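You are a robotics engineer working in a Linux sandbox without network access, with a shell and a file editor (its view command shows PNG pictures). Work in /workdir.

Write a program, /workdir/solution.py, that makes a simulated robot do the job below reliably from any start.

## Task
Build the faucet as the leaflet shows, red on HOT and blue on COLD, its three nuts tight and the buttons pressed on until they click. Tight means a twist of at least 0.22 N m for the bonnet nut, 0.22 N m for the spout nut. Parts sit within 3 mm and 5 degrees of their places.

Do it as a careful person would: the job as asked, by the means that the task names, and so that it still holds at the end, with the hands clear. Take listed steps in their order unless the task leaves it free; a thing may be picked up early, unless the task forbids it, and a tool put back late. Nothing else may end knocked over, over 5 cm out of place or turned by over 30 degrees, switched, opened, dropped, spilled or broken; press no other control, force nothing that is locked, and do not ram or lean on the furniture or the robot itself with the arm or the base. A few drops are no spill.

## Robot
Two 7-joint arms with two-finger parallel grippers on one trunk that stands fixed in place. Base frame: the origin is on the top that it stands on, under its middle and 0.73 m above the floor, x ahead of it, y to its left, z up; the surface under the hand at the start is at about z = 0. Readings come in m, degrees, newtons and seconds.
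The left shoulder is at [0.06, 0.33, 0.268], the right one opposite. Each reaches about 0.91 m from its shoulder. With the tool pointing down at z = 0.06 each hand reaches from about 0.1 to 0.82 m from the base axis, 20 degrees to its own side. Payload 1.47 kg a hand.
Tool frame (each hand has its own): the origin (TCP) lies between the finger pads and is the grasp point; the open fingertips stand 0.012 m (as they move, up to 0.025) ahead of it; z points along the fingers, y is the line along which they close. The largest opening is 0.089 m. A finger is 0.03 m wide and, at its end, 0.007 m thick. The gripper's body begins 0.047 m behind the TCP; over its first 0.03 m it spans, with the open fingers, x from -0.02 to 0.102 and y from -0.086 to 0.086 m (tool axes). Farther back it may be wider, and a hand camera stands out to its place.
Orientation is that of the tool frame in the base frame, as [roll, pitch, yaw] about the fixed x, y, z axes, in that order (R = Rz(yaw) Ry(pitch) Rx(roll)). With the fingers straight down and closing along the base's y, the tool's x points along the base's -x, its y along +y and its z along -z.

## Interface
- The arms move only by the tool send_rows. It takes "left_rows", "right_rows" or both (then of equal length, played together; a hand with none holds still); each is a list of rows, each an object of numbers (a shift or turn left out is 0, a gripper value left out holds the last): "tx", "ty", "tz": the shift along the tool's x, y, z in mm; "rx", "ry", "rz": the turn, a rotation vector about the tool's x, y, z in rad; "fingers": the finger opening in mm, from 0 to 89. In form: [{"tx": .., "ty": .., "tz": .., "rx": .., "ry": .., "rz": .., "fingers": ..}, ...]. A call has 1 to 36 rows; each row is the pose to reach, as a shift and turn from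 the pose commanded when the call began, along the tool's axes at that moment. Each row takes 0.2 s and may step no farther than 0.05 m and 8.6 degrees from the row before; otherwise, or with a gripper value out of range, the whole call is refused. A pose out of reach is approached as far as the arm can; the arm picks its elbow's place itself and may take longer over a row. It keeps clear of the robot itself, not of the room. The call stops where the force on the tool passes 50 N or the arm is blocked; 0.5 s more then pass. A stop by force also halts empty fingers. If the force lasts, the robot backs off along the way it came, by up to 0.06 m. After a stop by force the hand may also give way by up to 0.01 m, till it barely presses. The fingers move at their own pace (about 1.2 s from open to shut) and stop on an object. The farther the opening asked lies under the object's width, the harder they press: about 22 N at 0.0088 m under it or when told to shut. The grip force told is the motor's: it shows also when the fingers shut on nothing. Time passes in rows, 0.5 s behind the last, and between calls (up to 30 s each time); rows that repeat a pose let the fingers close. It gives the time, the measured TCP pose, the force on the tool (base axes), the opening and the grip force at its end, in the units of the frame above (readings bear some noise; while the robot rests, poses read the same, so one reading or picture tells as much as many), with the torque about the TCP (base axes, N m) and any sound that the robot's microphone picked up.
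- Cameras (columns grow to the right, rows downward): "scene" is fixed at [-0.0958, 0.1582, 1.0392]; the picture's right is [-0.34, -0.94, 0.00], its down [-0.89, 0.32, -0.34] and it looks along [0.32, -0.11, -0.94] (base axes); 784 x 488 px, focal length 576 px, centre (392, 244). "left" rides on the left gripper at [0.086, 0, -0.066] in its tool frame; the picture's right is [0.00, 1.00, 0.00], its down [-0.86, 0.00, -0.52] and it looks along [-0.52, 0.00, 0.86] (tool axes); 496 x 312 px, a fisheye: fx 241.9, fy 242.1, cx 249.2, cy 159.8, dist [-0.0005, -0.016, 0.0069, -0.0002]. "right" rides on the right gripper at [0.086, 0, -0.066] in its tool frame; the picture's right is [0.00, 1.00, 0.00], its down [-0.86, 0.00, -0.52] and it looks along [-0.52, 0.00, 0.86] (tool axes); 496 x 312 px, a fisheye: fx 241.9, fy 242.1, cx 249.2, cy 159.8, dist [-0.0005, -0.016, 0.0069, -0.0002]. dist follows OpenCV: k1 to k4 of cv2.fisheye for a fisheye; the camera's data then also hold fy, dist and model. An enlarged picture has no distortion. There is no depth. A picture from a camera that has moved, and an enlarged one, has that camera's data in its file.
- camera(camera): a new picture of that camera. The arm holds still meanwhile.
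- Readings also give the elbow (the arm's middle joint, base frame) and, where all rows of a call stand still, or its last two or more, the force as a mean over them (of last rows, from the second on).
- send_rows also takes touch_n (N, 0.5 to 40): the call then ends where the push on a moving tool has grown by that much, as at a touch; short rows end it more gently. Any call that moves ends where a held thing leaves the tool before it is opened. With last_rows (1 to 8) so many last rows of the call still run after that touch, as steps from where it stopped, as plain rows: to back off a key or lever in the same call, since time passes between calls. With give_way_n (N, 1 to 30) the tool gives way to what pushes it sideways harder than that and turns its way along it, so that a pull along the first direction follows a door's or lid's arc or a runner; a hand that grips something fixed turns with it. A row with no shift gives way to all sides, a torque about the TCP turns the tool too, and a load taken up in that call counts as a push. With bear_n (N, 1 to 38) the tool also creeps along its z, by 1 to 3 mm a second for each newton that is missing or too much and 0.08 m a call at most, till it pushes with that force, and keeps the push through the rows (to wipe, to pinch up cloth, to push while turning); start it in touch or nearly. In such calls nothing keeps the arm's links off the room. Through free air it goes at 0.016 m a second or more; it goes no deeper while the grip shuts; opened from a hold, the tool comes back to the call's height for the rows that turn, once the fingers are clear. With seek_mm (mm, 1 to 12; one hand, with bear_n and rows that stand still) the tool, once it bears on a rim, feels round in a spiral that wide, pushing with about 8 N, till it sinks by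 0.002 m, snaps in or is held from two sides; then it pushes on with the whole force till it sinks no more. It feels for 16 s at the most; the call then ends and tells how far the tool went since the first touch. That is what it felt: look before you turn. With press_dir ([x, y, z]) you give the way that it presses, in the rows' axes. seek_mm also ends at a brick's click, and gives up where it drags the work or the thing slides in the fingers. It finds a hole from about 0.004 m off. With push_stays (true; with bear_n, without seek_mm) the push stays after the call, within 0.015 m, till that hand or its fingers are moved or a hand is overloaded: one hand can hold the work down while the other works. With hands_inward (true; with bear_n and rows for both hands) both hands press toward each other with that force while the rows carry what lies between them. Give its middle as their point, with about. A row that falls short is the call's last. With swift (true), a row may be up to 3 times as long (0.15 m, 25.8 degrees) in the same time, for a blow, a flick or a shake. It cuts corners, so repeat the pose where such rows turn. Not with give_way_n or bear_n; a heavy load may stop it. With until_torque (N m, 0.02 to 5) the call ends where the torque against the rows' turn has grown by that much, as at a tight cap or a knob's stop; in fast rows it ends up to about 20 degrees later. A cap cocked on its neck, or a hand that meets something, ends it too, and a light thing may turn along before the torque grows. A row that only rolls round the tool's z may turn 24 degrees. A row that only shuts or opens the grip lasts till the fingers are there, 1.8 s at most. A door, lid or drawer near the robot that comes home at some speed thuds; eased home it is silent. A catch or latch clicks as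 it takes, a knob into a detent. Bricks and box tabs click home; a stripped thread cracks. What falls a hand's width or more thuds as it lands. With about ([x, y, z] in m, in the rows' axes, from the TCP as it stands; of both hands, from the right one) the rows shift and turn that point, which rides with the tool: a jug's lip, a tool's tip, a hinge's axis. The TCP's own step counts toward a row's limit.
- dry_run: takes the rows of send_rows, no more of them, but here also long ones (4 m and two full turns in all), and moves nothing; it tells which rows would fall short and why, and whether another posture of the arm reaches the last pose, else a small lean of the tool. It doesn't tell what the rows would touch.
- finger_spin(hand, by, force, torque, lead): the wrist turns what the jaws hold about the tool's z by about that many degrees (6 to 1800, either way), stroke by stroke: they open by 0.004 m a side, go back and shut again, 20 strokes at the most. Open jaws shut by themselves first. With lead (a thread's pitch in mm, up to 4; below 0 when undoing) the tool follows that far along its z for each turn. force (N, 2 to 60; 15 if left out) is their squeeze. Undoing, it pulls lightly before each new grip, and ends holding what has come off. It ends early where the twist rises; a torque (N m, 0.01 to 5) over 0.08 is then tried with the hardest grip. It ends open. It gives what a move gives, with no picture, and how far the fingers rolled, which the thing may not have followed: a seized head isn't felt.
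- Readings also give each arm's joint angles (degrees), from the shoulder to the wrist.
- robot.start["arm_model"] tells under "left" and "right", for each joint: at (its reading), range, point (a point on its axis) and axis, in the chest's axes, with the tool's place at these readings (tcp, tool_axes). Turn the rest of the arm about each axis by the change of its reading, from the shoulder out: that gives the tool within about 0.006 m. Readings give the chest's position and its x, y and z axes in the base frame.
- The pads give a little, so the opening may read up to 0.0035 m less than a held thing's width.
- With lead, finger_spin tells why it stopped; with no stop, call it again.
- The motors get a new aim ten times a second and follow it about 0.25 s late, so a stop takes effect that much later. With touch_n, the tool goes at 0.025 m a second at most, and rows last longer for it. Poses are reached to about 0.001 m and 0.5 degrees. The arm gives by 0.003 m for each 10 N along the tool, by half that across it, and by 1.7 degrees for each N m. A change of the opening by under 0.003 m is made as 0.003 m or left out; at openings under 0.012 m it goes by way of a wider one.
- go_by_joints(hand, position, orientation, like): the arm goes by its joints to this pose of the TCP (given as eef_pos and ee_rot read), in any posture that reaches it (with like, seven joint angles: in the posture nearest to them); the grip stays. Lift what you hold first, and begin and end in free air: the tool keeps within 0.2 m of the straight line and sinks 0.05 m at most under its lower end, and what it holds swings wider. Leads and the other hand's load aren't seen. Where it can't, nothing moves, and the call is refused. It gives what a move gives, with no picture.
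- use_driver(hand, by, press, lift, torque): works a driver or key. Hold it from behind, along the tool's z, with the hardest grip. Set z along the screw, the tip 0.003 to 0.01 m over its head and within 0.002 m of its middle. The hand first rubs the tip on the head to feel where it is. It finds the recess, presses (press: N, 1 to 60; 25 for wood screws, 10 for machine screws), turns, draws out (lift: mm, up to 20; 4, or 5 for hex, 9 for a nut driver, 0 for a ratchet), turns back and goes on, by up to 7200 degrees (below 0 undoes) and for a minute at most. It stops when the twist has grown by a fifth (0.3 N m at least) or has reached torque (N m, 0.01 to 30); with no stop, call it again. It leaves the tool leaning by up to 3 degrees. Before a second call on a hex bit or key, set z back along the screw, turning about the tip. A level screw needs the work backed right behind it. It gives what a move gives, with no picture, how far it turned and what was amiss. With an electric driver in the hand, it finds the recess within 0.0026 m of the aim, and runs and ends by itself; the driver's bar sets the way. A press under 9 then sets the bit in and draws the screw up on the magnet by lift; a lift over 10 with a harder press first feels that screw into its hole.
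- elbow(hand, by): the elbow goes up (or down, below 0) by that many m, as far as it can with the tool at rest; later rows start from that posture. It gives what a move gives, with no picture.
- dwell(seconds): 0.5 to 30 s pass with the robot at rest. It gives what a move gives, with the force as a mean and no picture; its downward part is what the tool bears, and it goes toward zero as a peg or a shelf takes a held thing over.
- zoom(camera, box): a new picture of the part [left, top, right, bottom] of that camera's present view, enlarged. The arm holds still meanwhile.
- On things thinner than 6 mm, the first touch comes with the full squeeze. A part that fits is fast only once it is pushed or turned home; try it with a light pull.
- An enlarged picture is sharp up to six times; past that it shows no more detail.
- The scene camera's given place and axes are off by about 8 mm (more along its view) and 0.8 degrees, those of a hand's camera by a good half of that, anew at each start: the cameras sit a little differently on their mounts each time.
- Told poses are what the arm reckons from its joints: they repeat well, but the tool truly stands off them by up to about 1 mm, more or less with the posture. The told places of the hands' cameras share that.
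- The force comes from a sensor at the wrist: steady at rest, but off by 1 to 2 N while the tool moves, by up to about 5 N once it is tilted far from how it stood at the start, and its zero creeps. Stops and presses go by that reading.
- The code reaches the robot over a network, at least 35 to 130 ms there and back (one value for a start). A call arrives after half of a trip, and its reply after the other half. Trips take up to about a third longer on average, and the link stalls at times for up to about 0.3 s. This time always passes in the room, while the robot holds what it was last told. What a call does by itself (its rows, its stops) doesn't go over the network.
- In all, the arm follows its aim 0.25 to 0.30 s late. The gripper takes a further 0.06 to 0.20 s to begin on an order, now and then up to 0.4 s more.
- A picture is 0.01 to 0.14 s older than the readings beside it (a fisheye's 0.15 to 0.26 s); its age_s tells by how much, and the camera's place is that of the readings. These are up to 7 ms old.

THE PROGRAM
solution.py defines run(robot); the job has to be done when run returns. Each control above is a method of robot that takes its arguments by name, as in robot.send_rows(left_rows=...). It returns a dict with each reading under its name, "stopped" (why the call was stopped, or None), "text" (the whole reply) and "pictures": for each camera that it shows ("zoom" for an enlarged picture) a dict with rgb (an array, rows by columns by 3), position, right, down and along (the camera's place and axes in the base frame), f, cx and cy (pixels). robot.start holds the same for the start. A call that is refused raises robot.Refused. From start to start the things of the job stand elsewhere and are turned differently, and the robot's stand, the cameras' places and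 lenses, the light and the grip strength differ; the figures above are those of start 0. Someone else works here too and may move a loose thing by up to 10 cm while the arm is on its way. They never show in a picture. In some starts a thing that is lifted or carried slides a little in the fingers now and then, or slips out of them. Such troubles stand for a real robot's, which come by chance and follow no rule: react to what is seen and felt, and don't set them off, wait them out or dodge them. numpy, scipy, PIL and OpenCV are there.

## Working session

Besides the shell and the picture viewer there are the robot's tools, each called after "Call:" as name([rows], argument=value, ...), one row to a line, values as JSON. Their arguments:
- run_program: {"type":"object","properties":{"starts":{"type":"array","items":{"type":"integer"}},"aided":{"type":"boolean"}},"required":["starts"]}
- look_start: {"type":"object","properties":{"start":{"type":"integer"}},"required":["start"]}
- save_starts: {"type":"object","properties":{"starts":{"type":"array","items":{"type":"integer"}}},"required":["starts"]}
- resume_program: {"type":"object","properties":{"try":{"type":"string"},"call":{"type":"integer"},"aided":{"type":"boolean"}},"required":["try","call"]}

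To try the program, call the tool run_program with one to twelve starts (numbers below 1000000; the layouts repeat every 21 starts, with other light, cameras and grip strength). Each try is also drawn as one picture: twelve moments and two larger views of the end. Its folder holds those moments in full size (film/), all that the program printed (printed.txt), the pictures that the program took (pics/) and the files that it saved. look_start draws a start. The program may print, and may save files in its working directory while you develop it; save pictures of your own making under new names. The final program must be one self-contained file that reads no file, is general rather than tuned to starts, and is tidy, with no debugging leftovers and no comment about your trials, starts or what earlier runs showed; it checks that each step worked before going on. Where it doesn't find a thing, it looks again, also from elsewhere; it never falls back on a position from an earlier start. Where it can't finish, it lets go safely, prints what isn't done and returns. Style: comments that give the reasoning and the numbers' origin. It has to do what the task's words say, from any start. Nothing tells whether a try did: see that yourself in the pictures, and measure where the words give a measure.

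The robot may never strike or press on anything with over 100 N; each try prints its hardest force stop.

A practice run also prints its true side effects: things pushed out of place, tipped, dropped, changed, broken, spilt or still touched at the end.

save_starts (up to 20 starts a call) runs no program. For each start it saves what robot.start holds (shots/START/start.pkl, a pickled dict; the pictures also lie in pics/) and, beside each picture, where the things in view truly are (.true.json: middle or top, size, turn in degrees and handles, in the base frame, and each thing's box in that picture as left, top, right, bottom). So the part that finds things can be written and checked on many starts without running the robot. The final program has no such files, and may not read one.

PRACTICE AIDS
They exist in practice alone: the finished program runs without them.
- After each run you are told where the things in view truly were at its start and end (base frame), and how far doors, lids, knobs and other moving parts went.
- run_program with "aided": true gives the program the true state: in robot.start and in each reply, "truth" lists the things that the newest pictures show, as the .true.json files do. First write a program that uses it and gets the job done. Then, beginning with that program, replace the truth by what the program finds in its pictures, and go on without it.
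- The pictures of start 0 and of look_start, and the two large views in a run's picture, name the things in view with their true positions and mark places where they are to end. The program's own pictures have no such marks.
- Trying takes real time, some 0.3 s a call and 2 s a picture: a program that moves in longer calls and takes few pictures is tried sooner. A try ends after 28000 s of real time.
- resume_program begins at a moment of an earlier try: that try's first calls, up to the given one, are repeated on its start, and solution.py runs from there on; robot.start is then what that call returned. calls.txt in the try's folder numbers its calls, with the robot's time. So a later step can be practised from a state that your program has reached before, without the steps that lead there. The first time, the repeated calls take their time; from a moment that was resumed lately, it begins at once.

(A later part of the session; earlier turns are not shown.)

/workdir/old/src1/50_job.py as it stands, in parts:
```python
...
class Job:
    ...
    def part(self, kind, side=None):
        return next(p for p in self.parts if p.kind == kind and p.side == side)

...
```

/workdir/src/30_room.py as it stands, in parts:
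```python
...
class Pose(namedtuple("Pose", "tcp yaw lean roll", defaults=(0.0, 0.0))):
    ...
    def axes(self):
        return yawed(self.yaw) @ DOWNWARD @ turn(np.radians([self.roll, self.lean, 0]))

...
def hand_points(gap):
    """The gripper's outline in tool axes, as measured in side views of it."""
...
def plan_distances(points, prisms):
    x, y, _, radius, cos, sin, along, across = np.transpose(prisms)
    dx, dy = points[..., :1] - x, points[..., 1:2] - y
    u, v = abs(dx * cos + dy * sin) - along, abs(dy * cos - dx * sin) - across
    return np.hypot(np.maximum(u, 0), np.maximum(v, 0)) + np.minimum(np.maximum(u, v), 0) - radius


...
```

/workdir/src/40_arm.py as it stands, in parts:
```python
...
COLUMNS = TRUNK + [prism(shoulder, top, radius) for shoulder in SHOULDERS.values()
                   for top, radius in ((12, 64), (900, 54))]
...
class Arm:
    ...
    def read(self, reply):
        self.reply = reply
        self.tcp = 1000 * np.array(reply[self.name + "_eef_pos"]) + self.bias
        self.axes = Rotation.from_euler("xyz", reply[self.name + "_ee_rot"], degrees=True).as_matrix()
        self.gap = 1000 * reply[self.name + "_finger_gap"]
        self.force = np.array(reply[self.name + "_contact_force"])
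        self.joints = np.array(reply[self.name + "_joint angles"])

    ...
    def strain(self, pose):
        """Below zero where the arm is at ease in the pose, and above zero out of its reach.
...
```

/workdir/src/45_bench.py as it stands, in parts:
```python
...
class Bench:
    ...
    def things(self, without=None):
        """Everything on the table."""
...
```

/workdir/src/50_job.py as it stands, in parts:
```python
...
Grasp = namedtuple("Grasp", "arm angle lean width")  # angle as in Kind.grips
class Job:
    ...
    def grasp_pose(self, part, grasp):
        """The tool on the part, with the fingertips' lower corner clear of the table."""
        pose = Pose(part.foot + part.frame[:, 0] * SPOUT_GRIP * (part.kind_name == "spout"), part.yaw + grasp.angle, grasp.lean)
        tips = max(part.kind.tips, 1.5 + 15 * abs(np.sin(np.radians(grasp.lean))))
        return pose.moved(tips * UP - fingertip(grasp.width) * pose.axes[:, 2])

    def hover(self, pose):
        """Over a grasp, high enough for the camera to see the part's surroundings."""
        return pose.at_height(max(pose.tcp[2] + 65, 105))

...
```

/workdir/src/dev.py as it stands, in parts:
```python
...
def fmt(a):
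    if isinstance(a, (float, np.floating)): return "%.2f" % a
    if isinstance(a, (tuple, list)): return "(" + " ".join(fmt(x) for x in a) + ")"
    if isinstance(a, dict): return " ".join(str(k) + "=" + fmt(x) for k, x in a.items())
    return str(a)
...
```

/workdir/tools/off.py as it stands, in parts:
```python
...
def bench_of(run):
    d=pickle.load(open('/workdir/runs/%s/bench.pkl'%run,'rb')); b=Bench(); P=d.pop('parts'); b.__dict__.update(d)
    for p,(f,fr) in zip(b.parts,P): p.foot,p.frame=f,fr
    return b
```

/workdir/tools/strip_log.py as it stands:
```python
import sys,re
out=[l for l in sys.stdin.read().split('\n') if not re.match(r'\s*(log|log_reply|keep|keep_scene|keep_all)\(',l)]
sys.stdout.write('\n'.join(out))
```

```bash
cd /workdir && cat > tools/t11.py <<'EOF'
exec(open('/workdir/tools/off.py').read())
class Fake:
    start=pickle.load(open('/workdir/shots/0/start.pkl','rb'))
def why(job,part):
    b=job.bench; things=np.array(b.things(without=part)+COLUMNS); out=[]
    for arm,(angle,width),lean in product(job.arms,part.kind.grips,(0,8,-8,16,-16,24,-24,-32)):
        pose=job.grasp_pose(part,Grasp(arm,angle,lean,width)); s=max(arm.strain(pose),arm.strain(job.hover(pose)))
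        H=hand_points(width+12); P=pose.tcp+H@pose.axes.T
        D=np.maximum(plan_distances(P,things),P[:,2:]-things[:,2]); i,j=np.unravel_index(D.argmin(),D.shape)
        out.append((min(D.min(),-s),arm.name,angle,lean,'strain',s,'room',D.min(),H[i],things[j][:4]))
    for o in sorted(out,key=lambda o:-o[0])[:4]: print('   ',fmt(o))
for run,name in (('023_start1','diverter'),('023_start4','diverter'),('024_start9','diverter'),('023_start0','diverter'),('023_start1','cold handle'),('023_start0','ring')):
    job=Job(Fake); job.bench=b=bench_of(run)
    for p in b.parts:
        if p.name==name: print(run,name,p.foot); why(job,p); break
        p.foot=None
EOF
python3 tools/t11.py
```

```text
023_start1 diverter [161.  276.7   5. ]
    (-1.07 left 0 -24 strain -8.05 room -1.07 [15.  12.2 24.9] [161.1 276.6  22.    0. ])
    (-1.07 left 300 -24 strain -5.69 room -1.07 [15.  12.2 24.9] [161.1 276.6  22.    0. ])
    (-1.07 left 315 -24 strain -12.39 room -1.07 [15.  12.2 24.9] [161.1 276.6  22.    0. ])
    (-1.07 left 330 -24 strain -15.03 room -1.07 [15.  12.2 24.9] [161.1 276.6  22.    0. ])
023_start4 diverter [170.2 257.9   5. ]
    (-1.07 left 0 -24 strain -21.32 room -1.07 [15.  12.2 24.9] [170.2 258.   22.    0. ])
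    (-1.07 left 15 -24 strain -9.62 room -1.07 [15.  12.2 24.9] [170.2 258.   22.    0. ])
    (-1.07 left 90 24 strain -1.05 room -1.07 [-15.   12.2  24.9] [170.2 258.   22.    0. ])
    (-1.07 left 180 24 strain -0.07 room -1.07 [-15.   12.2  24.9] [170.2 258.   22.    0. ])
024_start9 diverter [170.9 250.5   5. ]
    (-0.90 left 330 -16 strain 0.90 room 0.90 [15.  12.2 24.9] [170.2 250.4  22.    0. ])
    (-1.07 left 0 -24 strain -24.06 room -1.07 [15.  12.2 24.9] [170.2 250.4  22.    0. ])
    (-1.07 left 15 -24 strain -11.48 room -1.07 [15.  12.2 24.9] [170.2 250.4  22.    0. ])
    (-1.07 left 90 24 strain -7.70 room -1.07 [-15.   12.2  24.9] [170.2 250.4  22.    0. ])
023_start0 diverter [177.2 193.6   5. ]
    (2.53 left 315 -8 strain -2.53 room 2.94 [15.  12.2 24.9] [177.  193.6  22.    0. ])
    (2.06 left 300 -8 strain -2.06 room 2.94 [15.  12.2 24.9] [177.  193.6  22.    0. ])
    (0.89 left 0 -16 strain -20.83 room 0.89 [15.  12.2 24.9] [177.  193.6  22.    0. ])
    (0.89 left 15 -16 strain -7.13 room 0.89 [15.  12.2 24.9] [177.  193.6  22.    0. ])
023_start1 cold handle [386.4 100.   -0. ]
    (-1.29 left 225 -24 strain -147.61 room -1.29 [-15.   40.   10.9] [306.4  -1.3  63.    0. ])
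    (-1.29 right 45 24 strain -76.57 room -1.29 [ 15.  -40.   10.9] [306.4  -1.3  63.    0. ])
    (-1.29 right 225 -24 strain -67.43 room -1.29 [-15.   40.   10.9] [306.4  -1.3  63.    0. ])
    (-2.71 left 45 16 strain 2.53 room -2.71 [ 15.  -40.   10.9] [306.4  -1.3  63.    0. ])
023_start0 ring [ 518.6 -258.7   -0.1]
    (13.08 right 300 -32 strain -107.71 room 13.08 [-15.   39.   11.3] [ 451.6 -262.1   22.    19. ])
    (11.19 right 300 -24 strain -104.69 room 11.19 [-15.   39.   11.3] [ 451.6 -262.1   22.    19. ])
    (9.37 right 270 -16 strain -72.43 room 9.37 [-5.  39.  11.3] [ 451.6 -262.1   22.    19. ])
    (9.12 right 270 -24 strain -76.85 room 9.12 [-5.  39.  11.3] [ 451.6 -262.1   22.    19. ])
```

```bash
cd /workdir && ls -la src tools && wc -l src/*.py && cat tools/build.sh
```

```text
src:
total 108
drwxr-xr-x  2 agent agent  4096 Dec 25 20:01 .
drwxr-xr-x 10 agent agent  4096 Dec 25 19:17 ..
-rw-r--r--  1 agent agent  1573 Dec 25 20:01 00_head.py
-rw-r--r--  1 agent agent 16073 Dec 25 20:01 10_vision.py
-rw-r--r--  1 agent agent  7255 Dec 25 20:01 20_kit.py
-rw-r--r--  1 agent agent  3705 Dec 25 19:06 30_room.py
-rw-r--r--  1 agent agent 11072 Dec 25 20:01 40_arm.py
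-rw-r--r--  1 agent agent  8811 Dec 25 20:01 45_bench.py
-rw-r--r--  1 agent agent 22093 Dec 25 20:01 50_job.py
-rw-r--r--  1 agent agent   338 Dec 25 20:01 90_run.py
-rw-r--r--  1 agent agent  3501 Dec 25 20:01 dev.py
-rw-r--r--  1 agent agent   172 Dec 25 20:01 dev_run.py
-rw-r--r--  1 agent agent  1116 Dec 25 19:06 dev_survey.py
-rw-r--r--  1 agent agent  1322 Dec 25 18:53 dev_x.py

tools:
total 112
drwxr-xr-x  2 agent agent 4096 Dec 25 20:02 .
drwxr-xr-x 10 agent agent 4096 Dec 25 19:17 ..
-rw-r--r--  1 agent agent 2123 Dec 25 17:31 an1.py
-rw-r--r--  1 agent agent 1698 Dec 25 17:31 an2.py
-rw-r--r--  1 agent agent 2806 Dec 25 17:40 an3.py
-rw-r--r--  1 agent agent 1771 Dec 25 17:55 an4.py
-rw-r--r--  1 agent agent  679 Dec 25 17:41 an5.py
-rw-r--r--  1 agent agent  878 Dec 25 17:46 an6.py
-rwxr-xr-x  1 agent agent  287 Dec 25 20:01 build.sh
-rw-r--r--  1 agent agent 1951 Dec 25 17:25 devlib.py
-rw-r--r--  1 agent agent 2956 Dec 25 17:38 geo.py
-rwxr-xr-x  1 agent agent  172 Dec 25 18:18 last.sh
-rw-r--r--  1 agent agent  714 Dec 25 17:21 mont.py
-rw-r--r--  1 agent agent 2498 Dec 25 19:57 off.py
-rw-r--r--  1 agent agent  942 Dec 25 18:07 ortho_scene.py
-rw-r--r--  1 agent agent  161 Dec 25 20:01 strip_log.py
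-rw-r--r--  1 agent agent  990 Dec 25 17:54 t1.py
-rw-r--r--  1 agent agent  593 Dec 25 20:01 t10.py
-rw-r--r--  1 agent agent 1088 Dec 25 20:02 t11.py
-rw-r--r--  1 agent agent  894 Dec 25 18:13 t2.py
-rw-r--r--  1 agent agent  797 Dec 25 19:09 t3.py
-rw-r--r--  1 agent agent  496 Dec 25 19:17 t4.py
-rw-r--r--  1 agent agent 1648 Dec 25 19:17 t5.py
-rw-r--r--  1 agent agent 1331 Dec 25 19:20 t6.py
-rw-r--r--  1 agent agent 1222 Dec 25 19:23 t7.py
-rw-r--r--  1 agent agent 1418 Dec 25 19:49 t8.py
-rw-r--r--  1 agent agent  728 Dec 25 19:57 t9.py
-rw-r--r--  1 agent agent  250 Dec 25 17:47 truth.py
   67 src/00_head.py
  317 src/10_vision.py
  126 src/20_kit.py
   84 src/30_room.py
  216 src/40_arm.py
  148 src/45_bench.py
  411 src/50_job.py
   12 src/90_run.py
   56 src/dev.py
    7 src/dev_run.py
   23 src/dev_survey.py
   23 src/dev_x.py
 1490 total
#!/bin/bash
# build.sh [dev run file]  (no argument: final program)
cd /workdir
if [ -n "$1" ]; then cat src/[0-9]*.py src/dev.py src/$1.py > solution.py; else cat src/[0-9]*.py | python3 tools/strip_log.py > solution.py; fi
python3 -c "import ast;ast.parse(open('solution.py').read())"
```

```bash
cd /workdir && cat src/00_head.py src/10_vision.py
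```

```text
"""Builds the two-handle faucet in the order of its leaflet.

Lengths are in mm and angles in degrees, unless a name or comment says otherwise.
"""
from collections import namedtuple
from itertools import product

import cv2
import numpy as np
from scipy import ndimage
from scipy.linalg import block_diag
from scipy.optimize import least_squares
from scipy.spatial.transform import Rotation

UP = np.array([0.0, 0.0, 1.0])


class Trouble(Exception):
    """A step did not work out; the text says what was seen or felt."""


class Dropped(Trouble):
    """A held part has left the fingers."""


def unit(v):
    return v / np.linalg.norm(v, axis=-1, keepdims=True)


def wrap(angle, period=360.0):
    return (angle + period / 2) % period - period / 2


def heading(angle):
    a = np.radians(angle)
    return np.stack([np.cos(a), np.sin(a), 0 * a], -1)


def bearing(v):
    return np.degrees(np.arctan2(v[..., 1], v[..., 0]))


def flat(v):
    """Horizontal length of a vector."""
    return np.hypot(v[..., 0], v[..., 1])


def at_height(point, z):
    return np.array([point[0], point[1], z], float)


def turn(rotvec):
    return cv2.Rodrigues(np.array(rotvec, float))[0]


def yawed(angle):
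    return turn(np.radians(angle) * UP)


def angle_between(a, b):
    return np.degrees(np.arccos(np.clip(a @ b, -1, 1)))


def frame_around(axis):
    """Columns: two directions across the axis, then the axis."""
    first = unit(np.cross([0.0, 1.0, 0.0] if abs(axis[1]) < 0.9 else [1.0, 0.0, 0.0], axis))
    return np.column_stack([first, np.cross(axis, first), axis])


# ---------------------------------------------------------------- pictures and outline fits

class View:
    """An enlarged (distortion-free) picture, with its camera corrected by the mount's error."""

    def __init__(self, picture, mount):
        u, _, vt = np.linalg.svd([picture["right"], picture["down"], picture["along"]])
        self.told = u @ vt, 1000 * np.array(picture["position"])
        self.rgb = picture["rgb"]
        self.f = picture["f"]
        self.centre = np.array([picture["cx"], picture["cy"]]) - 0.5  # as an array index
        self.fields = {}
        self.remount(mount)

    def remount(self, mount):
        self.axes, self.eye = mounted(self.told, mount)

    def project(self, points):
        q = (points - self.eye) @ self.axes.T
        return q[..., :2] / np.maximum(q[..., 2:], 1.0) * self.f + self.centre

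    def ray(self, pixel):
        return unit(np.append((pixel - self.centre) / self.f, 1.0) @ self.axes)

    def px_per_mm(self, point):
        return self.f / max((point - self.eye) @ self.axes[2], 1.0)

    def inside(self, pixels, border=2):
        size = np.array(self.rgb.shape[1::-1])
        return np.all((pixels >= border) & (pixels < size - 1 - border), axis=-1)

    def trace(self, points, tangents):
        """Pixels of outline points, and the outline's normal at each."""
        pixels = self.project(points)
        along = unit(self.project(points + 0.1 * tangents) - pixels + 1e-12)
        return pixels, np.stack([along[..., 1], -along[..., 0]], -1)

    def share(self, colour, points):
        """The share of the points that show this colour. The wood has green and blue at about 0.78
        and 0.52 of its red; the limits lie halfway from there to each paint."""
        pixels = self.project(points)
        r, g, b = sample(self.rgb, pixels).T.astype(float)
        grey = (g > 0.72 * r) & (g < 1.12 * r) & (b > 0.58 * r) & (b < 1.15 * g)
        match = {"red": (g < 0.6 * r) & (b > 0.45 * g) & (b < 1.3 * g), "blue": (b > r) & (g > 0.75 * r) & (b > g),
                 "black": grey & (r < 85), "white": grey & (r > 100) & (b > 0.66 * r), "chrome": grey,
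                 "brass": (b < 0.56 * r) & (g > 0.66 * r) & (g < 1.05 * r)}[colour]
        return np.mean(match & self.inside(pixels))

    def coarse_edges(self, point, cell):
        """The edge field in cells of about that many mm at the point, and its scale."""
        scale = min(1.0, 2.0 ** (round(-2 * np.log2(cell * self.px_per_mm(point))) / 2))
        if scale not in self.fields:
            small = cv2.resize(self.rgb, None, fx=scale, fy=scale, interpolation=cv2.INTER_AREA)
            self.fields[scale] = edge_field(*gradients(small, 0.8), 0.04)
        return self.fields[scale], scale

    def busy(self, point, radius, cell):
        """Whether there are clear edges near the point, which bare wood does not have."""
        field, scale = self.coarse_edges(point, cell)
        half = int(radius * self.px_per_mm(point) * scale)
        left, top = np.maximum(self.project(point) * scale - half, 0).astype(int)
        return np.sum(flat(field[top:top + 2 * half, left:left + 2 * half]) > 0.6) > 25


def mounted(told, mount):
    """Camera axes and place; mount is a shift and a rotation vector in the camera's axes."""
    axes, eye = told
    return turn(mount[3:]).T @ axes, eye + mount[:3] @ axes


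def sample(image, pixels):
    grid = np.float32(pixels).reshape(-1, pixels.shape[-2], 2)
    values = cv2.remap(image, grid, None, cv2.INTER_LINEAR, borderMode=cv2.BORDER_REPLICATE)
    return values.reshape(pixels.shape[:-1] + image.shape[2:])


def gradients(rgb, blur):
    """Gradients of log colour, so that an edge counts alike in shade and in glare."""
    image = cv2.GaussianBlur(np.log(np.float32(rgb) + 20), (0, 0), blur)
    return cv2.Sobel(image, -1, 1, 0) / 8, cv2.Sobel(image, -1, 0, 1) / 8


def edge_field(gx, gy, floor):
    """Cosine and sine of twice the edge direction, fading out below the floor's contrast.

    Summed along an outline this gives near 1 for true edges and near 0 for clutter, whichever
    side is brighter. That matters for chrome, whose look changes with every viewpoint."""
    xx, yy, xy = (gx * gx).sum(-1), (gy * gy).sum(-1), (gx * gy).sum(-1)
    return np.stack([xx - yy, 2 * xy], -1) / (xx + yy + floor ** 2)[..., None]


def doubled(normals):
    x, y = normals[..., 0], normals[..., 1]
    return np.stack([x * x - y * y, 2 * x * y], -1)


class Shape:
    """A turned piece: its half section as (radius, height over the foot), and the corners of
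    that section that show as sharp rims."""

    GRID = 10  # cells per mm of the section's raster
    SIGHT = np.r_[np.arange(0.5, 4, 0.3), np.arange(4, 70, 1.0)]  # steps along a line of sight

    def __init__(self, section, rims=()):
        section = np.array(section, float)
        self.radius, self.height = section.max(0)
        self.bottom = section[:, 1].min()
        cells = np.int32((section - [0, self.bottom]) * self.GRID)
        self.solid = np.zeros(cells.max(0)[::-1] + 1, np.uint8)
        cv2.fillPoly(self.solid, [cells], 1)
        self.rims, self.tangents = np.zeros((2, 0, 3))
        for radius, z in section[list(rims)]:
            angles = np.linspace(0, 360, int(np.clip(5 * radius, 32, 80)), endpoint=False)
            self.rims = np.vstack([self.rims, radius * heading(angles) + z * UP])
            self.tangents = np.vstack([self.tangents, heading(angles + 90)])
        stretches = list(zip(section, np.roll(section, -1, 0)))
        # The section runs over the top outward, so a falling upright stretch is an outer wall.
        self.walls = [(a[0], b[1], a[1]) for a, b in stretches if a[0] == b[0] and a[1] - b[1] > 3.5]
        around = heading(np.arange(0, 360, 20.0))
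        self.skin = np.vstack([radius * around + z * UP for a, b in stretches
                               if np.hypot(*(b - a)) > 2.5 for radius, z in [(a + b) / 2] if radius])

    def silhouettes(self, eye):
        """Points along the outer walls where the line of sight grazes them."""
        lines = [np.zeros((0, 3))]
        for radius, low, high in self.walls:
            if flat(eye) > 1.5 * radius:
                heights = np.linspace(low + 1, high - 1, int(np.clip((high - low) * 0.8, 3, 50)))
                for side in (-1, 1):
                    angle = bearing(eye) + side * np.degrees(np.arccos(radius / flat(eye)))
                    lines.append((radius + 0.01) * heading(angle) + heights[:, None] * UP)
        return np.vstack(lines)

    def shows(self, points, eye):
        """Which points the piece itself does not hide from the eye."""
        sight = points[:, None] + self.SIGHT[:, None] * unit(eye - points)[:, None]
        cells = [(sight[..., 2] - self.bottom) * self.GRID, flat(sight) * self.GRID + 1.5]
        return ~ndimage.map_coordinates(self.solid, cells, order=0).any(1)


class Model:
    """A rigid thing: turned pieces, each as (shape, foot, axis), and straight edges (from, to)."""

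    def __init__(self, *pieces, edges=()):
        self.pieces = [(shape, np.array(foot, float), frame_around(unit(np.array(axis, float))))
                       for shape, foot, axis in pieces]
        self.edges = []
        for a, b in np.array(edges, float).reshape(-1, 2, 3):
            points = np.linspace(a, b, int(np.linalg.norm(b - a) / 2.5))
            self.edges.append((points, 0 * points + unit(b - a)))

    @classmethod
    def turned(cls, section, rims):
        return cls((Shape(section, rims), (0, 0, 0), UP))

    def in_sight(self, foot, frame, eye):
        for shape, place, axes in self.pieces:
            place, axes = foot + frame @ place, frame @ axes
            yield shape, place, axes, (eye - place) @ axes

    def outline(self, foot, frame, eye):
        """Points and tangents of the edges that show from the eye."""
        lines = [(foot + points @ frame.T, tangents @ frame.T) for points, tangents in self.edges]
        for shape, place, axes, own_eye in self.in_sight(foot, frame, eye):
            walls = shape.silhouettes(own_eye)
            points, tangents = np.vstack([shape.rims, walls]), np.vstack([shape.tangents, 0 * walls + UP])
            seen = shape.shows(points, own_eye)
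            lines.append((place + points[seen] @ axes.T, tangents[seen] @ axes.T))
        return [np.vstack(column) for column in zip(*lines)]

    def surface(self, foot, frame, eye):
        """Points on the faces that show from the eye."""
        return np.vstack([place + shape.skin[shape.shows(shape.skin, own_eye)] @ axes.T
                          for shape, place, axes, own_eye in self.in_sight(foot, frame, eye)])


# foot is a model's origin, and the columns of frame are its axes. A score near 1 means that the
# picture has an edge all along the outline; chance gives less than 0.3.
Fit = namedtuple("Fit", "score foot frame")
LEVEL = np.eye(3)
ON_ITS_PLANE = np.diag([20.0, 20.0, 0.3])


def best_shift(view, points, tangents, reach, cell):
    """The shift in pixels, up to reach mm, that lays an outline best on the edges, and its score."""
    middle = points.mean(0)
    field, scale = view.coarse_edges(middle, cell)
    pixels, normals = view.trace(points, tangents)
    span = int(min(reach * view.px_per_mm(middle) * scale, 300)) + 1
    near = view.inside(pixels, -span / scale)
    if not near.any():
        return np.zeros(2), 0.0
    cells = np.round((pixels[near] + 0.5) * scale - 0.5).astype(int)
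    corner, size = cells.min(0), np.ptp(cells, axis=0) + 1
    kernel = np.zeros((size[1], size[0], 2), np.float32)
    np.add.at(kernel, tuple((cells - corner).T[::-1]), doubled(normals[near]))
    patch = cv2.warpAffine(field, np.column_stack([np.eye(2), span - corner]), (size + 2 * span).tolist())
    _, total, _, place = cv2.minMaxLoc(cv2.matchTemplate(patch, kernel, cv2.TM_CCORR))
    return (np.array(place) - span) / scale, total / len(points)


def shift_onto(view, points, tangents, reach, cell, slack=ON_ITS_PLANE, start=0.0):
    """best_shift as a move in space: of all moves that look the same, the one the slack favours."""
    middle = points.mean(0)
    shift, score = best_shift(view, points, tangents, reach, cell)
    ray, stiffness = view.ray(view.project(middle) + shift), np.linalg.inv(slack)
    along, offset = ray @ stiffness, (view.eye - middle + start) @ stiffness
    return view.eye - middle - ray * (offset @ along) / (along @ along), score


def nearest_edges(gx, gy, pixels, normals, window):
    """Offsets along the normals to the strongest nearby edges, and whether there are any."""
    offsets = np.arange(-window, window + 0.1, 0.5)
    line = pixels[:, None] + offsets[:, None] * normals[:, None]
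    nx, ny = normals[:, None, :1], normals[:, None, 1:]
    strength = np.linalg.norm(sample(gx, line) * nx + sample(gy, line) * ny, axis=-1)
    peak = np.zeros(strength.shape, bool)
    peak[:, 1:-1] = (strength[:, 1:-1] > strength[:, :-2]) & (strength[:, 1:-1] >= strength[:, 2:])
    merit = peak * np.minimum(strength, 0.05) * np.exp(-(offsets / window) ** 2)
    best = np.clip(merit.argmax(1), 1, len(offsets) - 2)
    before, top, after = (strength[np.arange(len(best)), best + k] for k in (-1, 0, 1))
    vertex = 0.25 * (before - after) / np.minimum(before - 2 * top + after, -1e-9)
    return offsets[best] + np.clip(vertex, -0.25, 0.25), merit.max(1) > 0.008


def fit_outline(view, model, foot, frame=LEVEL, reach=8.0, slack=ON_ITS_PLANE, turns=(), hidden=None):
    """Fits a model to a picture, starting within reach of the given foot.

    The rows of slack are how far the foot may be off in three directions; turns are the axes about
    which the thing may be turned; hidden tells which points something else covers."""
    def visible():
        points, tangents = model.outline(foot, frame, view.eye)
        keep = view.inside(view.project(points), -10) & ~(hidden(points) if hidden else np.False_)
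        return points[keep], tangents[keep]

    expected, stiffness = foot, np.linalg.inv(slack)
    for span in (reach, min(reach, 2.0)):
        points, tangents = visible()
        if len(points) < 10:
            return Fit(0.0, foot, frame)
        foot = foot + shift_onto(view, points, tangents, span, 0.4, slack, foot - expected)[0]
    gx, gy = gradients(view.rgb, 1.1)
    scale = view.px_per_mm(foot)
    # Edge errors hang together along a rim, so each point counts as good to only 1.5 px.
    prior = 1.5 * block_diag(stiffness.T, np.eye(len(turns)) / 20)
    for window in (0.7, 0.55, 0.4, 0.3, 0.25):
        points, tangents = visible()
        if len(points) < 10:
            return Fit(0.0, foot, frame)
        pixels, normals = view.trace(points, tangents)
        window = np.clip(round(window * scale), 2, 20)
        offsets, found = nearest_edges(gx, gy, pixels, normals, window)
        found &= view.inside(pixels)
        middle = points.mean(0)
        motions = list(np.eye(3)) + [np.radians(np.cross(axis, points - middle)) for axis in turns]
        jacobian = np.column_stack([((view.project(points + 0.1 * m) - pixels) * normals).sum(1) * 10
                                    for m in motions])
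        pull = prior.T @ prior @ np.r_[expected - foot, np.zeros(len(turns))]
        step = np.zeros(len(prior))
        for _ in range(4):
            weight = found / (1 + ((offsets - jacobian @ step) / (0.35 * window)) ** 2)
            step = np.linalg.solve(jacobian.T * weight @ jacobian + prior.T @ prior,
                                   jacobian.T @ (weight * offsets) + pull)
        tip = turn(np.radians(step[3:] @ np.reshape(turns, (-1, 3))))
        foot, frame = middle + tip @ (foot - middle) + step[:3], tip @ frame
    agreement = (sample(edge_field(gx, gy, 0.015), pixels) * doubled(normals)).sum(1)
    whole = len(model.outline(foot, frame, view.eye)[0])
    # A few points at the picture's border can match by chance, so they count as half the outline.
    return Fit(float(agreement @ view.inside(pixels)) / max(len(points), whole / 2), foot, frame)


def scan(views, model, stances, spots, reach, cell=0.8):
    """Tries a model in each stance (a frame, and the foot's place over the spot) around each spot.

    Gives the best match for each spot and view."""
    matches = []
    frame, offset = stances[0]
    middles = spots + np.median(model.outline(offset, frame, 1000 * UP)[0][:, 2]) * UP
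    for view in views:
        near = view.inside(view.project(middles), -reach * view.px_per_mm(middles[0]) / 2)
        for spot, middle in zip(spots[near], middles[near]):
            if view.busy(middle, reach + 10, cell):
                tries = []
                for frame, offset in stances:
                    move, score = shift_onto(view, *model.outline(spot + offset, frame, view.eye), reach, cell)
                    tries.append(Fit(score, spot + offset + move, frame))
                matches.append((max(tries, key=lambda fit: fit.score), view))
    return matches


def distinct(matches, apart, count):
    """The best matches that lie apart from one another."""
    kept = []
    for match in sorted(matches, key=lambda match: -match[0].score):
        if len(kept) < count and all(flat(match[0].foot - other[0].foot) > apart for other in kept):
            kept.append(match)
    return kept


def support(views, model, fit, reach):
    """A fit's score over all the views, each of which may show but a part of the thing."""
    shares, scores = [], []
    for view in views:
        points, tangents = model.outline(fit.foot, fit.frame, view.eye)
        seen = view.inside(view.project(points))
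        if seen.sum() > 25:
            shares.append(seen.mean())
            scores.append(best_shift(view, points[seen], tangents[seen], reach, 0.8)[1])
    return np.dot(shares, scores) / max(sum(shares), 1.0)


def grid(xs, ys, spacing):
    """Spots on the table that cover those ranges."""
    x, y = np.meshgrid(*[np.arange(low, high + spacing / 2, spacing) for low, high in (xs, ys)])
    return np.column_stack([x.ravel(), y.ravel(), 0 * x.ravel()])
```

```bash
cd /workdir && cat src/20_kit.py src/30_room.py
```

```text
# ---------------------------------------------------------------- the kit

# All sections were measured by fitting circles to enlarged pictures from several sides. The posts'
# heights count from their tops.
SIDE_POST = Shape([(10.25, -20), (10.25, -1.45), (11.55, 0), (13.75, 0), (15, -1.4), (15, -20)], (1, 2, 3, 4))
CENTRE_POST = Shape([(6.72, -20), (6.72, -1.65), (8.2, 0), (12.5, 0), (14.05, -1.8), (14.05, -20)], (1, 2, 3, 4))
POST_SPACING = 102.0
POST_TOP = {1: 109.2, 0: 125.0, -1: 109.2}  # left, centre and right
POST = {side: Model((SIDE_POST if side else CENTRE_POST, (0, 0, 0), UP)) for side in POST_TOP}
BODY = Model(*[(SIDE_POST if side else CENTRE_POST, (0, side * POST_SPACING, top - POST_TOP[0]), UP)
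               for side, top in POST_TOP.items()])

PLATE_HOLE = Shape([(14.6, 10), (14.6, 13.2), (15.4, 14), (26, 14), (26, 12)], (1, 2))
PLATE_END_HOLE = Shape([(15.5, 10), (15.5, 13.2), (16.3, 14), (26, 14), (26, 12)], (1, 2))
PLATE = Model((PLATE_HOLE, (0, 0, 0), UP), *[(PLATE_END_HOLE, (x, 0, 0), UP) for x in (-POST_SPACING, POST_SPACING)],
              edges=[((-115, y, 13), (115, y, 13)) for y in (-27, 27)]
              + [((x, -14, 13), (x, 14, 13)) for x in (-129, 129)])

SPOUT_HUB = Shape([(14.5, 0), (14.5, 30.2), (15.2, 31), (18.6, 31), (19.4, 29.8), (19.4, 0)], (1, 2, 3, 4, 5))
SPOUT_RISE = 0.385  # of its tube, which points at a spot 16 mm up the hub's axis
# The tube is 9 in radius, but mirrors the table from 6.5 outward, where its clearest edges are.
SPOUT = Model((SPOUT_HUB, (0, 0, 0), UP), *[(Shape([(0, end), (r, end), (r, end - 62), (0, end - 62)]), (0, 0, 16),
                                             (1, 0, SPOUT_RISE)) for r in (6.5, 9) for end in (88, 150)])

HANDLE_HUB = Shape([(4.6, 0), (4.6, 15.4), (4.9, 16), (9.3, 16), (10.5, 14.4), (10.5, 0)], (2, 3, 4))
HANDLE_ARM = Shape([(0, 28), (3.3, 28), (4.8, 26.5), (4.8, 22.5), (3.6, 20), (3.6, 12), (0, 12)], (1,))
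HANDLE = Model((HANDLE_HUB, (0, 0, 0), UP), *[(HANDLE_ARM, (0, 0, 9), heading(a)) for a in (0.0, 90.0, 180.0, 270.0)])

DIVERTER = Model.turned([(0, 34), (5.2, 34), (6.2, 32.9), (6.2, 0), (0, 0)], (1, 2))
SEAL = Model.turned([(4.4, 0), (4.4, 13.4), (4.8, 14), (8.7, 14), (9.5, 12.8), (9.5, 0)], (2, 3, 4, 5))
RING = Model.turned([(14.35, 0), (14.35, 7.2), (15.1, 8), (19.3, 8), (20, 7.2), (20, 0)], range(6))
CARTRIDGE = Model.turned([(0, 64), (3.3, 64), (4, 62.5), (4, 31), (6.6, 31), (7.5, 30), (7.5, 25.5),
                          (12.3, 25.5), (13, 24.7), (13, 22), (9.7, 22), (9.7, 0), (0, 0)], (1, 4, 5, 7, 8, 9))
BONNET_NUT = Model.turned([(15, 0), (15, 13), (8.1, 13), (8.1, 17), (18.4, 17), (19, 16), (19, 0)], (2, 3, 5, 6))
SHROUD = Model.turned([(5.2, 48), (5.2, 50), (14, 48.6), (22.3, 45.8), (24, 43), (24, 0), (22, 0)], (1, 3, 5))
SPOUT_NUT = Model.turned([(0, 22), (10, 21.5), (16.9, 20.3), (18.3, 18.4), (18.3, 0), (0, 0)], (2, 3, 4))
BUTTON = Model.turned([(0, 12), (7, 12), (8.5, 9.8), (8.5, 0), (0, 0)], (1, 2, 3))

# The leaflet stands behind the faucet and leans back by 28 degrees.
LEAFLET_WIDTH, LEAFLET_TOP = 430.0, 270.0
LEAFLET_RISE = np.array([np.tan(np.radians(28)), 0.0, 1.0])  # per mm of height


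def leaflet_model(ends, sides, height):
    """The leaflet's foot line between two values of y, and its rising edges at those of sides."""
    return Model(edges=[[(0, y, 0) for y in ends]] + [[(0, y, 0), (0, y, 0) + height * LEAFLET_RISE] for y in sides])


# hull: upright cylinders (x, z, radius, height) that contain the part
# period: the turn after which it looks the same, or 0 if it is round
# grips: how the jaws may take it, as (bearing of the camera's side from its x axis, width)
# tips: how far over its foot the fingertips stay, clear of what it goes into
# entry, stop, seat: the foot's height where it meets what it goes on, where the hand can lower it
#     no further, and where it ends up; all found by touch
Kind = namedtuple("Kind", "model colour hull period grips tips entry stop seat")


def round_kind(model, colour, hull, width, *heights):
    return Kind(model, colour, [(0, 0, *cylinder) for cylinder in hull], 0,
                [(angle, width) for angle in range(0, 360, 15)], *heights)


KINDS = {
    "plate": Kind(PLATE, "chrome", [(x, 0, 28, 14) for x in np.linspace(-104, 104, 9)], 180,
                  [(0, 54), (180, 54)], 2.5, 125, 63, 63),
    "diverter": round_kind(DIVERTER, "white", [(6.5, 34)], 12.4, 22, 125, 103, 99),
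    "seal": round_kind(SEAL, "black", [(9.5, 14)], 19, 7, 109.2, 102.2, 73),
    "ring": round_kind(RING, "white", [(20, 8)], 40, 1.5, 133, 77, 77),
    "cartridge": round_kind(CARTRIDGE, None, [(13, 31), (4, 64)], 8.5, 38, 109.2, 87, 87),
    "bonnet nut": round_kind(BONNET_NUT, "brass", [(19.5, 17)], 38.5, 3, 151, 108, 101.3),
    "spout": Kind(SPOUT, "chrome", [(0, 0, 19.5, 31)] + [(x, 2 + SPOUT_RISE * x, 12, 26) for x in range(30, 171, 14)],
                  360, [(180, 18)], 29, 133, 85, 85),
    "shroud": round_kind(SHROUD, "chrome", [(24, 50)], 48, 20, 151, 77, 77),
    "spout nut": round_kind(SPOUT_NUT, "chrome", [(19, 22)], 37.5, 8, 133, 124, 117),
    "handle": Kind(HANDLE, "chrome", [(0, 0, 28, 16)], 90, [(a, 42) for a in range(45, 360, 90)], 2.5, 151, 127, 127),
    "button": round_kind(BUTTON, None, [(8.5, 12)], 17, 3, 151, 146, 143),
}
# The pads hold only 0.05 N m about the line of the jaws, so the spout is taken by its tube, this far
# from the hub and near its balance point.
SPOUT_GRIP = 70.0


class Part:
    def __init__(self, kind_name, post="centre"):
        self.kind_name, self.kind, self.post = kind_name, KINDS[kind_name], post
        self.name = kind_name if post == "centre" else post + " " + kind_name
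        self.colour = self.kind.colour or {"hot": "red", "cold": "blue"}[post]
        self.radius = self.kind.hull[0][2]
        self.height = max(height for x, _, _, height in self.kind.hull if abs(x) < 1)
        self.foot = None  # the middle of its underside; None while it is held or missing
        self.frame = LEVEL
        self.last_place = None
        self.done = False

    @property
    def axis(self):
        return self.frame[:, 2]

    @property
    def yaw(self):
        return bearing(self.frame[:, 0])

    def hull_points(self):
        """In the part's own axes."""
        around = heading(np.arange(0, 360, 30.0))
        return np.vstack([[x, 0, z + rise] + radius * around
                          for x, z, radius, height in self.kind.hull for rise in (0, height)])

    def prisms(self):
        prisms = []
        for x, z, radius, height in self.kind.hull:
            middle = self.foot + self.frame @ [x, 0, z + height / 2]
            top = middle[2] + height / 2 * abs(self.axis[2]) + radius * flat(self.axis)
            prisms.append(prism(middle, top, radius, bearing(self.axis), height * flat(self.axis)))
        return prisms


def parts_in_order():
    """The leaflet's steps 2 to 8; the body of step 1 already stands on its stand."""
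    def pair(kind_name):
        return [Part(kind_name, "hot"), Part(kind_name, "cold")]

    return [Part("plate"), Part("diverter"), *pair("seal"), Part("ring"), *pair("cartridge"), *pair("bonnet nut"),
            Part("spout"), *pair("shroud"), Part("spout nut"), *pair("handle"), *pair("button")]


# ---------------------------------------------------------------- the hand and the room around it

DOWNWARD = np.diag([1.0, -1.0, -1.0])


class Pose(namedtuple("Pose", "tcp yaw lean roll", defaults=(0.0, 0.0))):
    """A tool pose, counted from straight down: yaw is the bearing of the camera's side, lean
    raises that side and roll tips the line of the jaws."""

    @classmethod
    def of(cls, tcp, axes):
        _, _, z, w = Rotation.from_matrix(DOWNWARD @ axes).as_quat()
        yaw = wrap(-2 * np.degrees(np.arctan2(z, w)))
        roll, lean, _ = Rotation.from_matrix(DOWNWARD @ yawed(-yaw) @ axes).as_rotvec(degrees=True)
        return cls(tcp, yaw, lean, roll)

    @property
    def axes(self):
        return yawed(self.yaw) @ DOWNWARD @ turn(np.radians([self.roll, self.lean, 0]))

    def moved(self, shift):
        return self._replace(tcp=self.tcp + shift)

    def at_height(self, z):
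        return self._replace(tcp=at_height(self.tcp, z))


CAMERA_PLACE = np.array([86.0, 0.0, -66.0])
CAMERA_AXES = np.array([[0, 1, 0], [-0.8567, 0, -0.5158], [-0.5158, 0, 0.8567]])


def fingertip(gap):
    """How far the tips stand ahead of the TCP: they swing on 55 mm links, from 12 mm when open."""
    return np.sqrt(55.0 ** 2 - (gap / 2 - 8.9) ** 2) - 30.0


def box_points(xs, ys, zs, spacing=12.0):
    """Points on the twelve edges of a box."""
    ticks = [np.linspace(a, b, int(abs(b - a) / spacing) + 2) for a, b in (xs, ys, zs)]
    grid = np.stack(np.meshgrid(*ticks), -1).reshape(-1, 3)
    ends = sum(np.isclose(grid[:, k], t[0]) * 1 + np.isclose(grid[:, k], t[-1]) for k, t in enumerate(ticks))
    return grid[ends >= 2]


def hand_points(gap):
    """The gripper's outline in tool axes, as measured in side views of it."""
    tip, half = fingertip(gap), gap / 2
    link = min(half + 52, 87)
    finger = np.vstack([box_points((-15, 15), (half, half + 7), (tip - 10, tip), 8),
                        box_points((-15, 15), (half, half + 13), (tip - 40, tip - 11)),
                        box_points((-14, 14), (half + 19, half + 19), (tip - 42, tip - 42)),
                        box_points((-8, 8), ((half + link) / 2 + 12, link), (tip - 85, tip - 62))])
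    wrist = [radius * heading(np.arange(0, 360, 20.0)) - depth * UP
             for radius, depth in ((42, 150), (52, 170), (48, 220), (48, 290))]
    return np.vstack([finger, finger * [1, -1, 1], *wrist,
                      box_points((-27, 27), (-50, 50), (-100, -45), 18),
                      box_points((-57, -35), (-20, 20), (-125, -80), 18),
                      box_points((72, 107), (-18, 18), (-105, -60), 18)])


def prism(centre, top, radius=0.0, yaw=0.0, length=0.0, width=0.0):
    """Something that stands on the table: a box in plan, rounded off by the radius."""
    return [centre[0], centre[1], top, radius, *heading(yaw)[:2], length / 2, width / 2]


def plan_distances(points, prisms):
    x, y, _, radius, cos, sin, along, across = np.transpose(prisms)
    dx, dy = points[..., :1] - x, points[..., 1:2] - y
    u, v = abs(dx * cos + dy * sin) - along, abs(dy * cos - dx * sin) - across
    return np.hypot(np.maximum(u, 0), np.maximum(v, 0)) + np.minimum(np.maximum(u, v), 0) - radius


def clearance(points, prisms):
    """The least distance of the points from the prisms; below zero they are inside one."""
    above = points[..., 2:] - np.transpose(prisms)[2]
    return np.maximum(plan_distances(points, prisms), above).min()


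def rise_needed(points, prisms, margin):
    """How far the points must go up to pass over the prisms."""
    over = plan_distances(points, prisms) < margin
    return np.where(over, np.transpose(prisms)[2] + margin - points[..., 2:], -np.inf).max()
```

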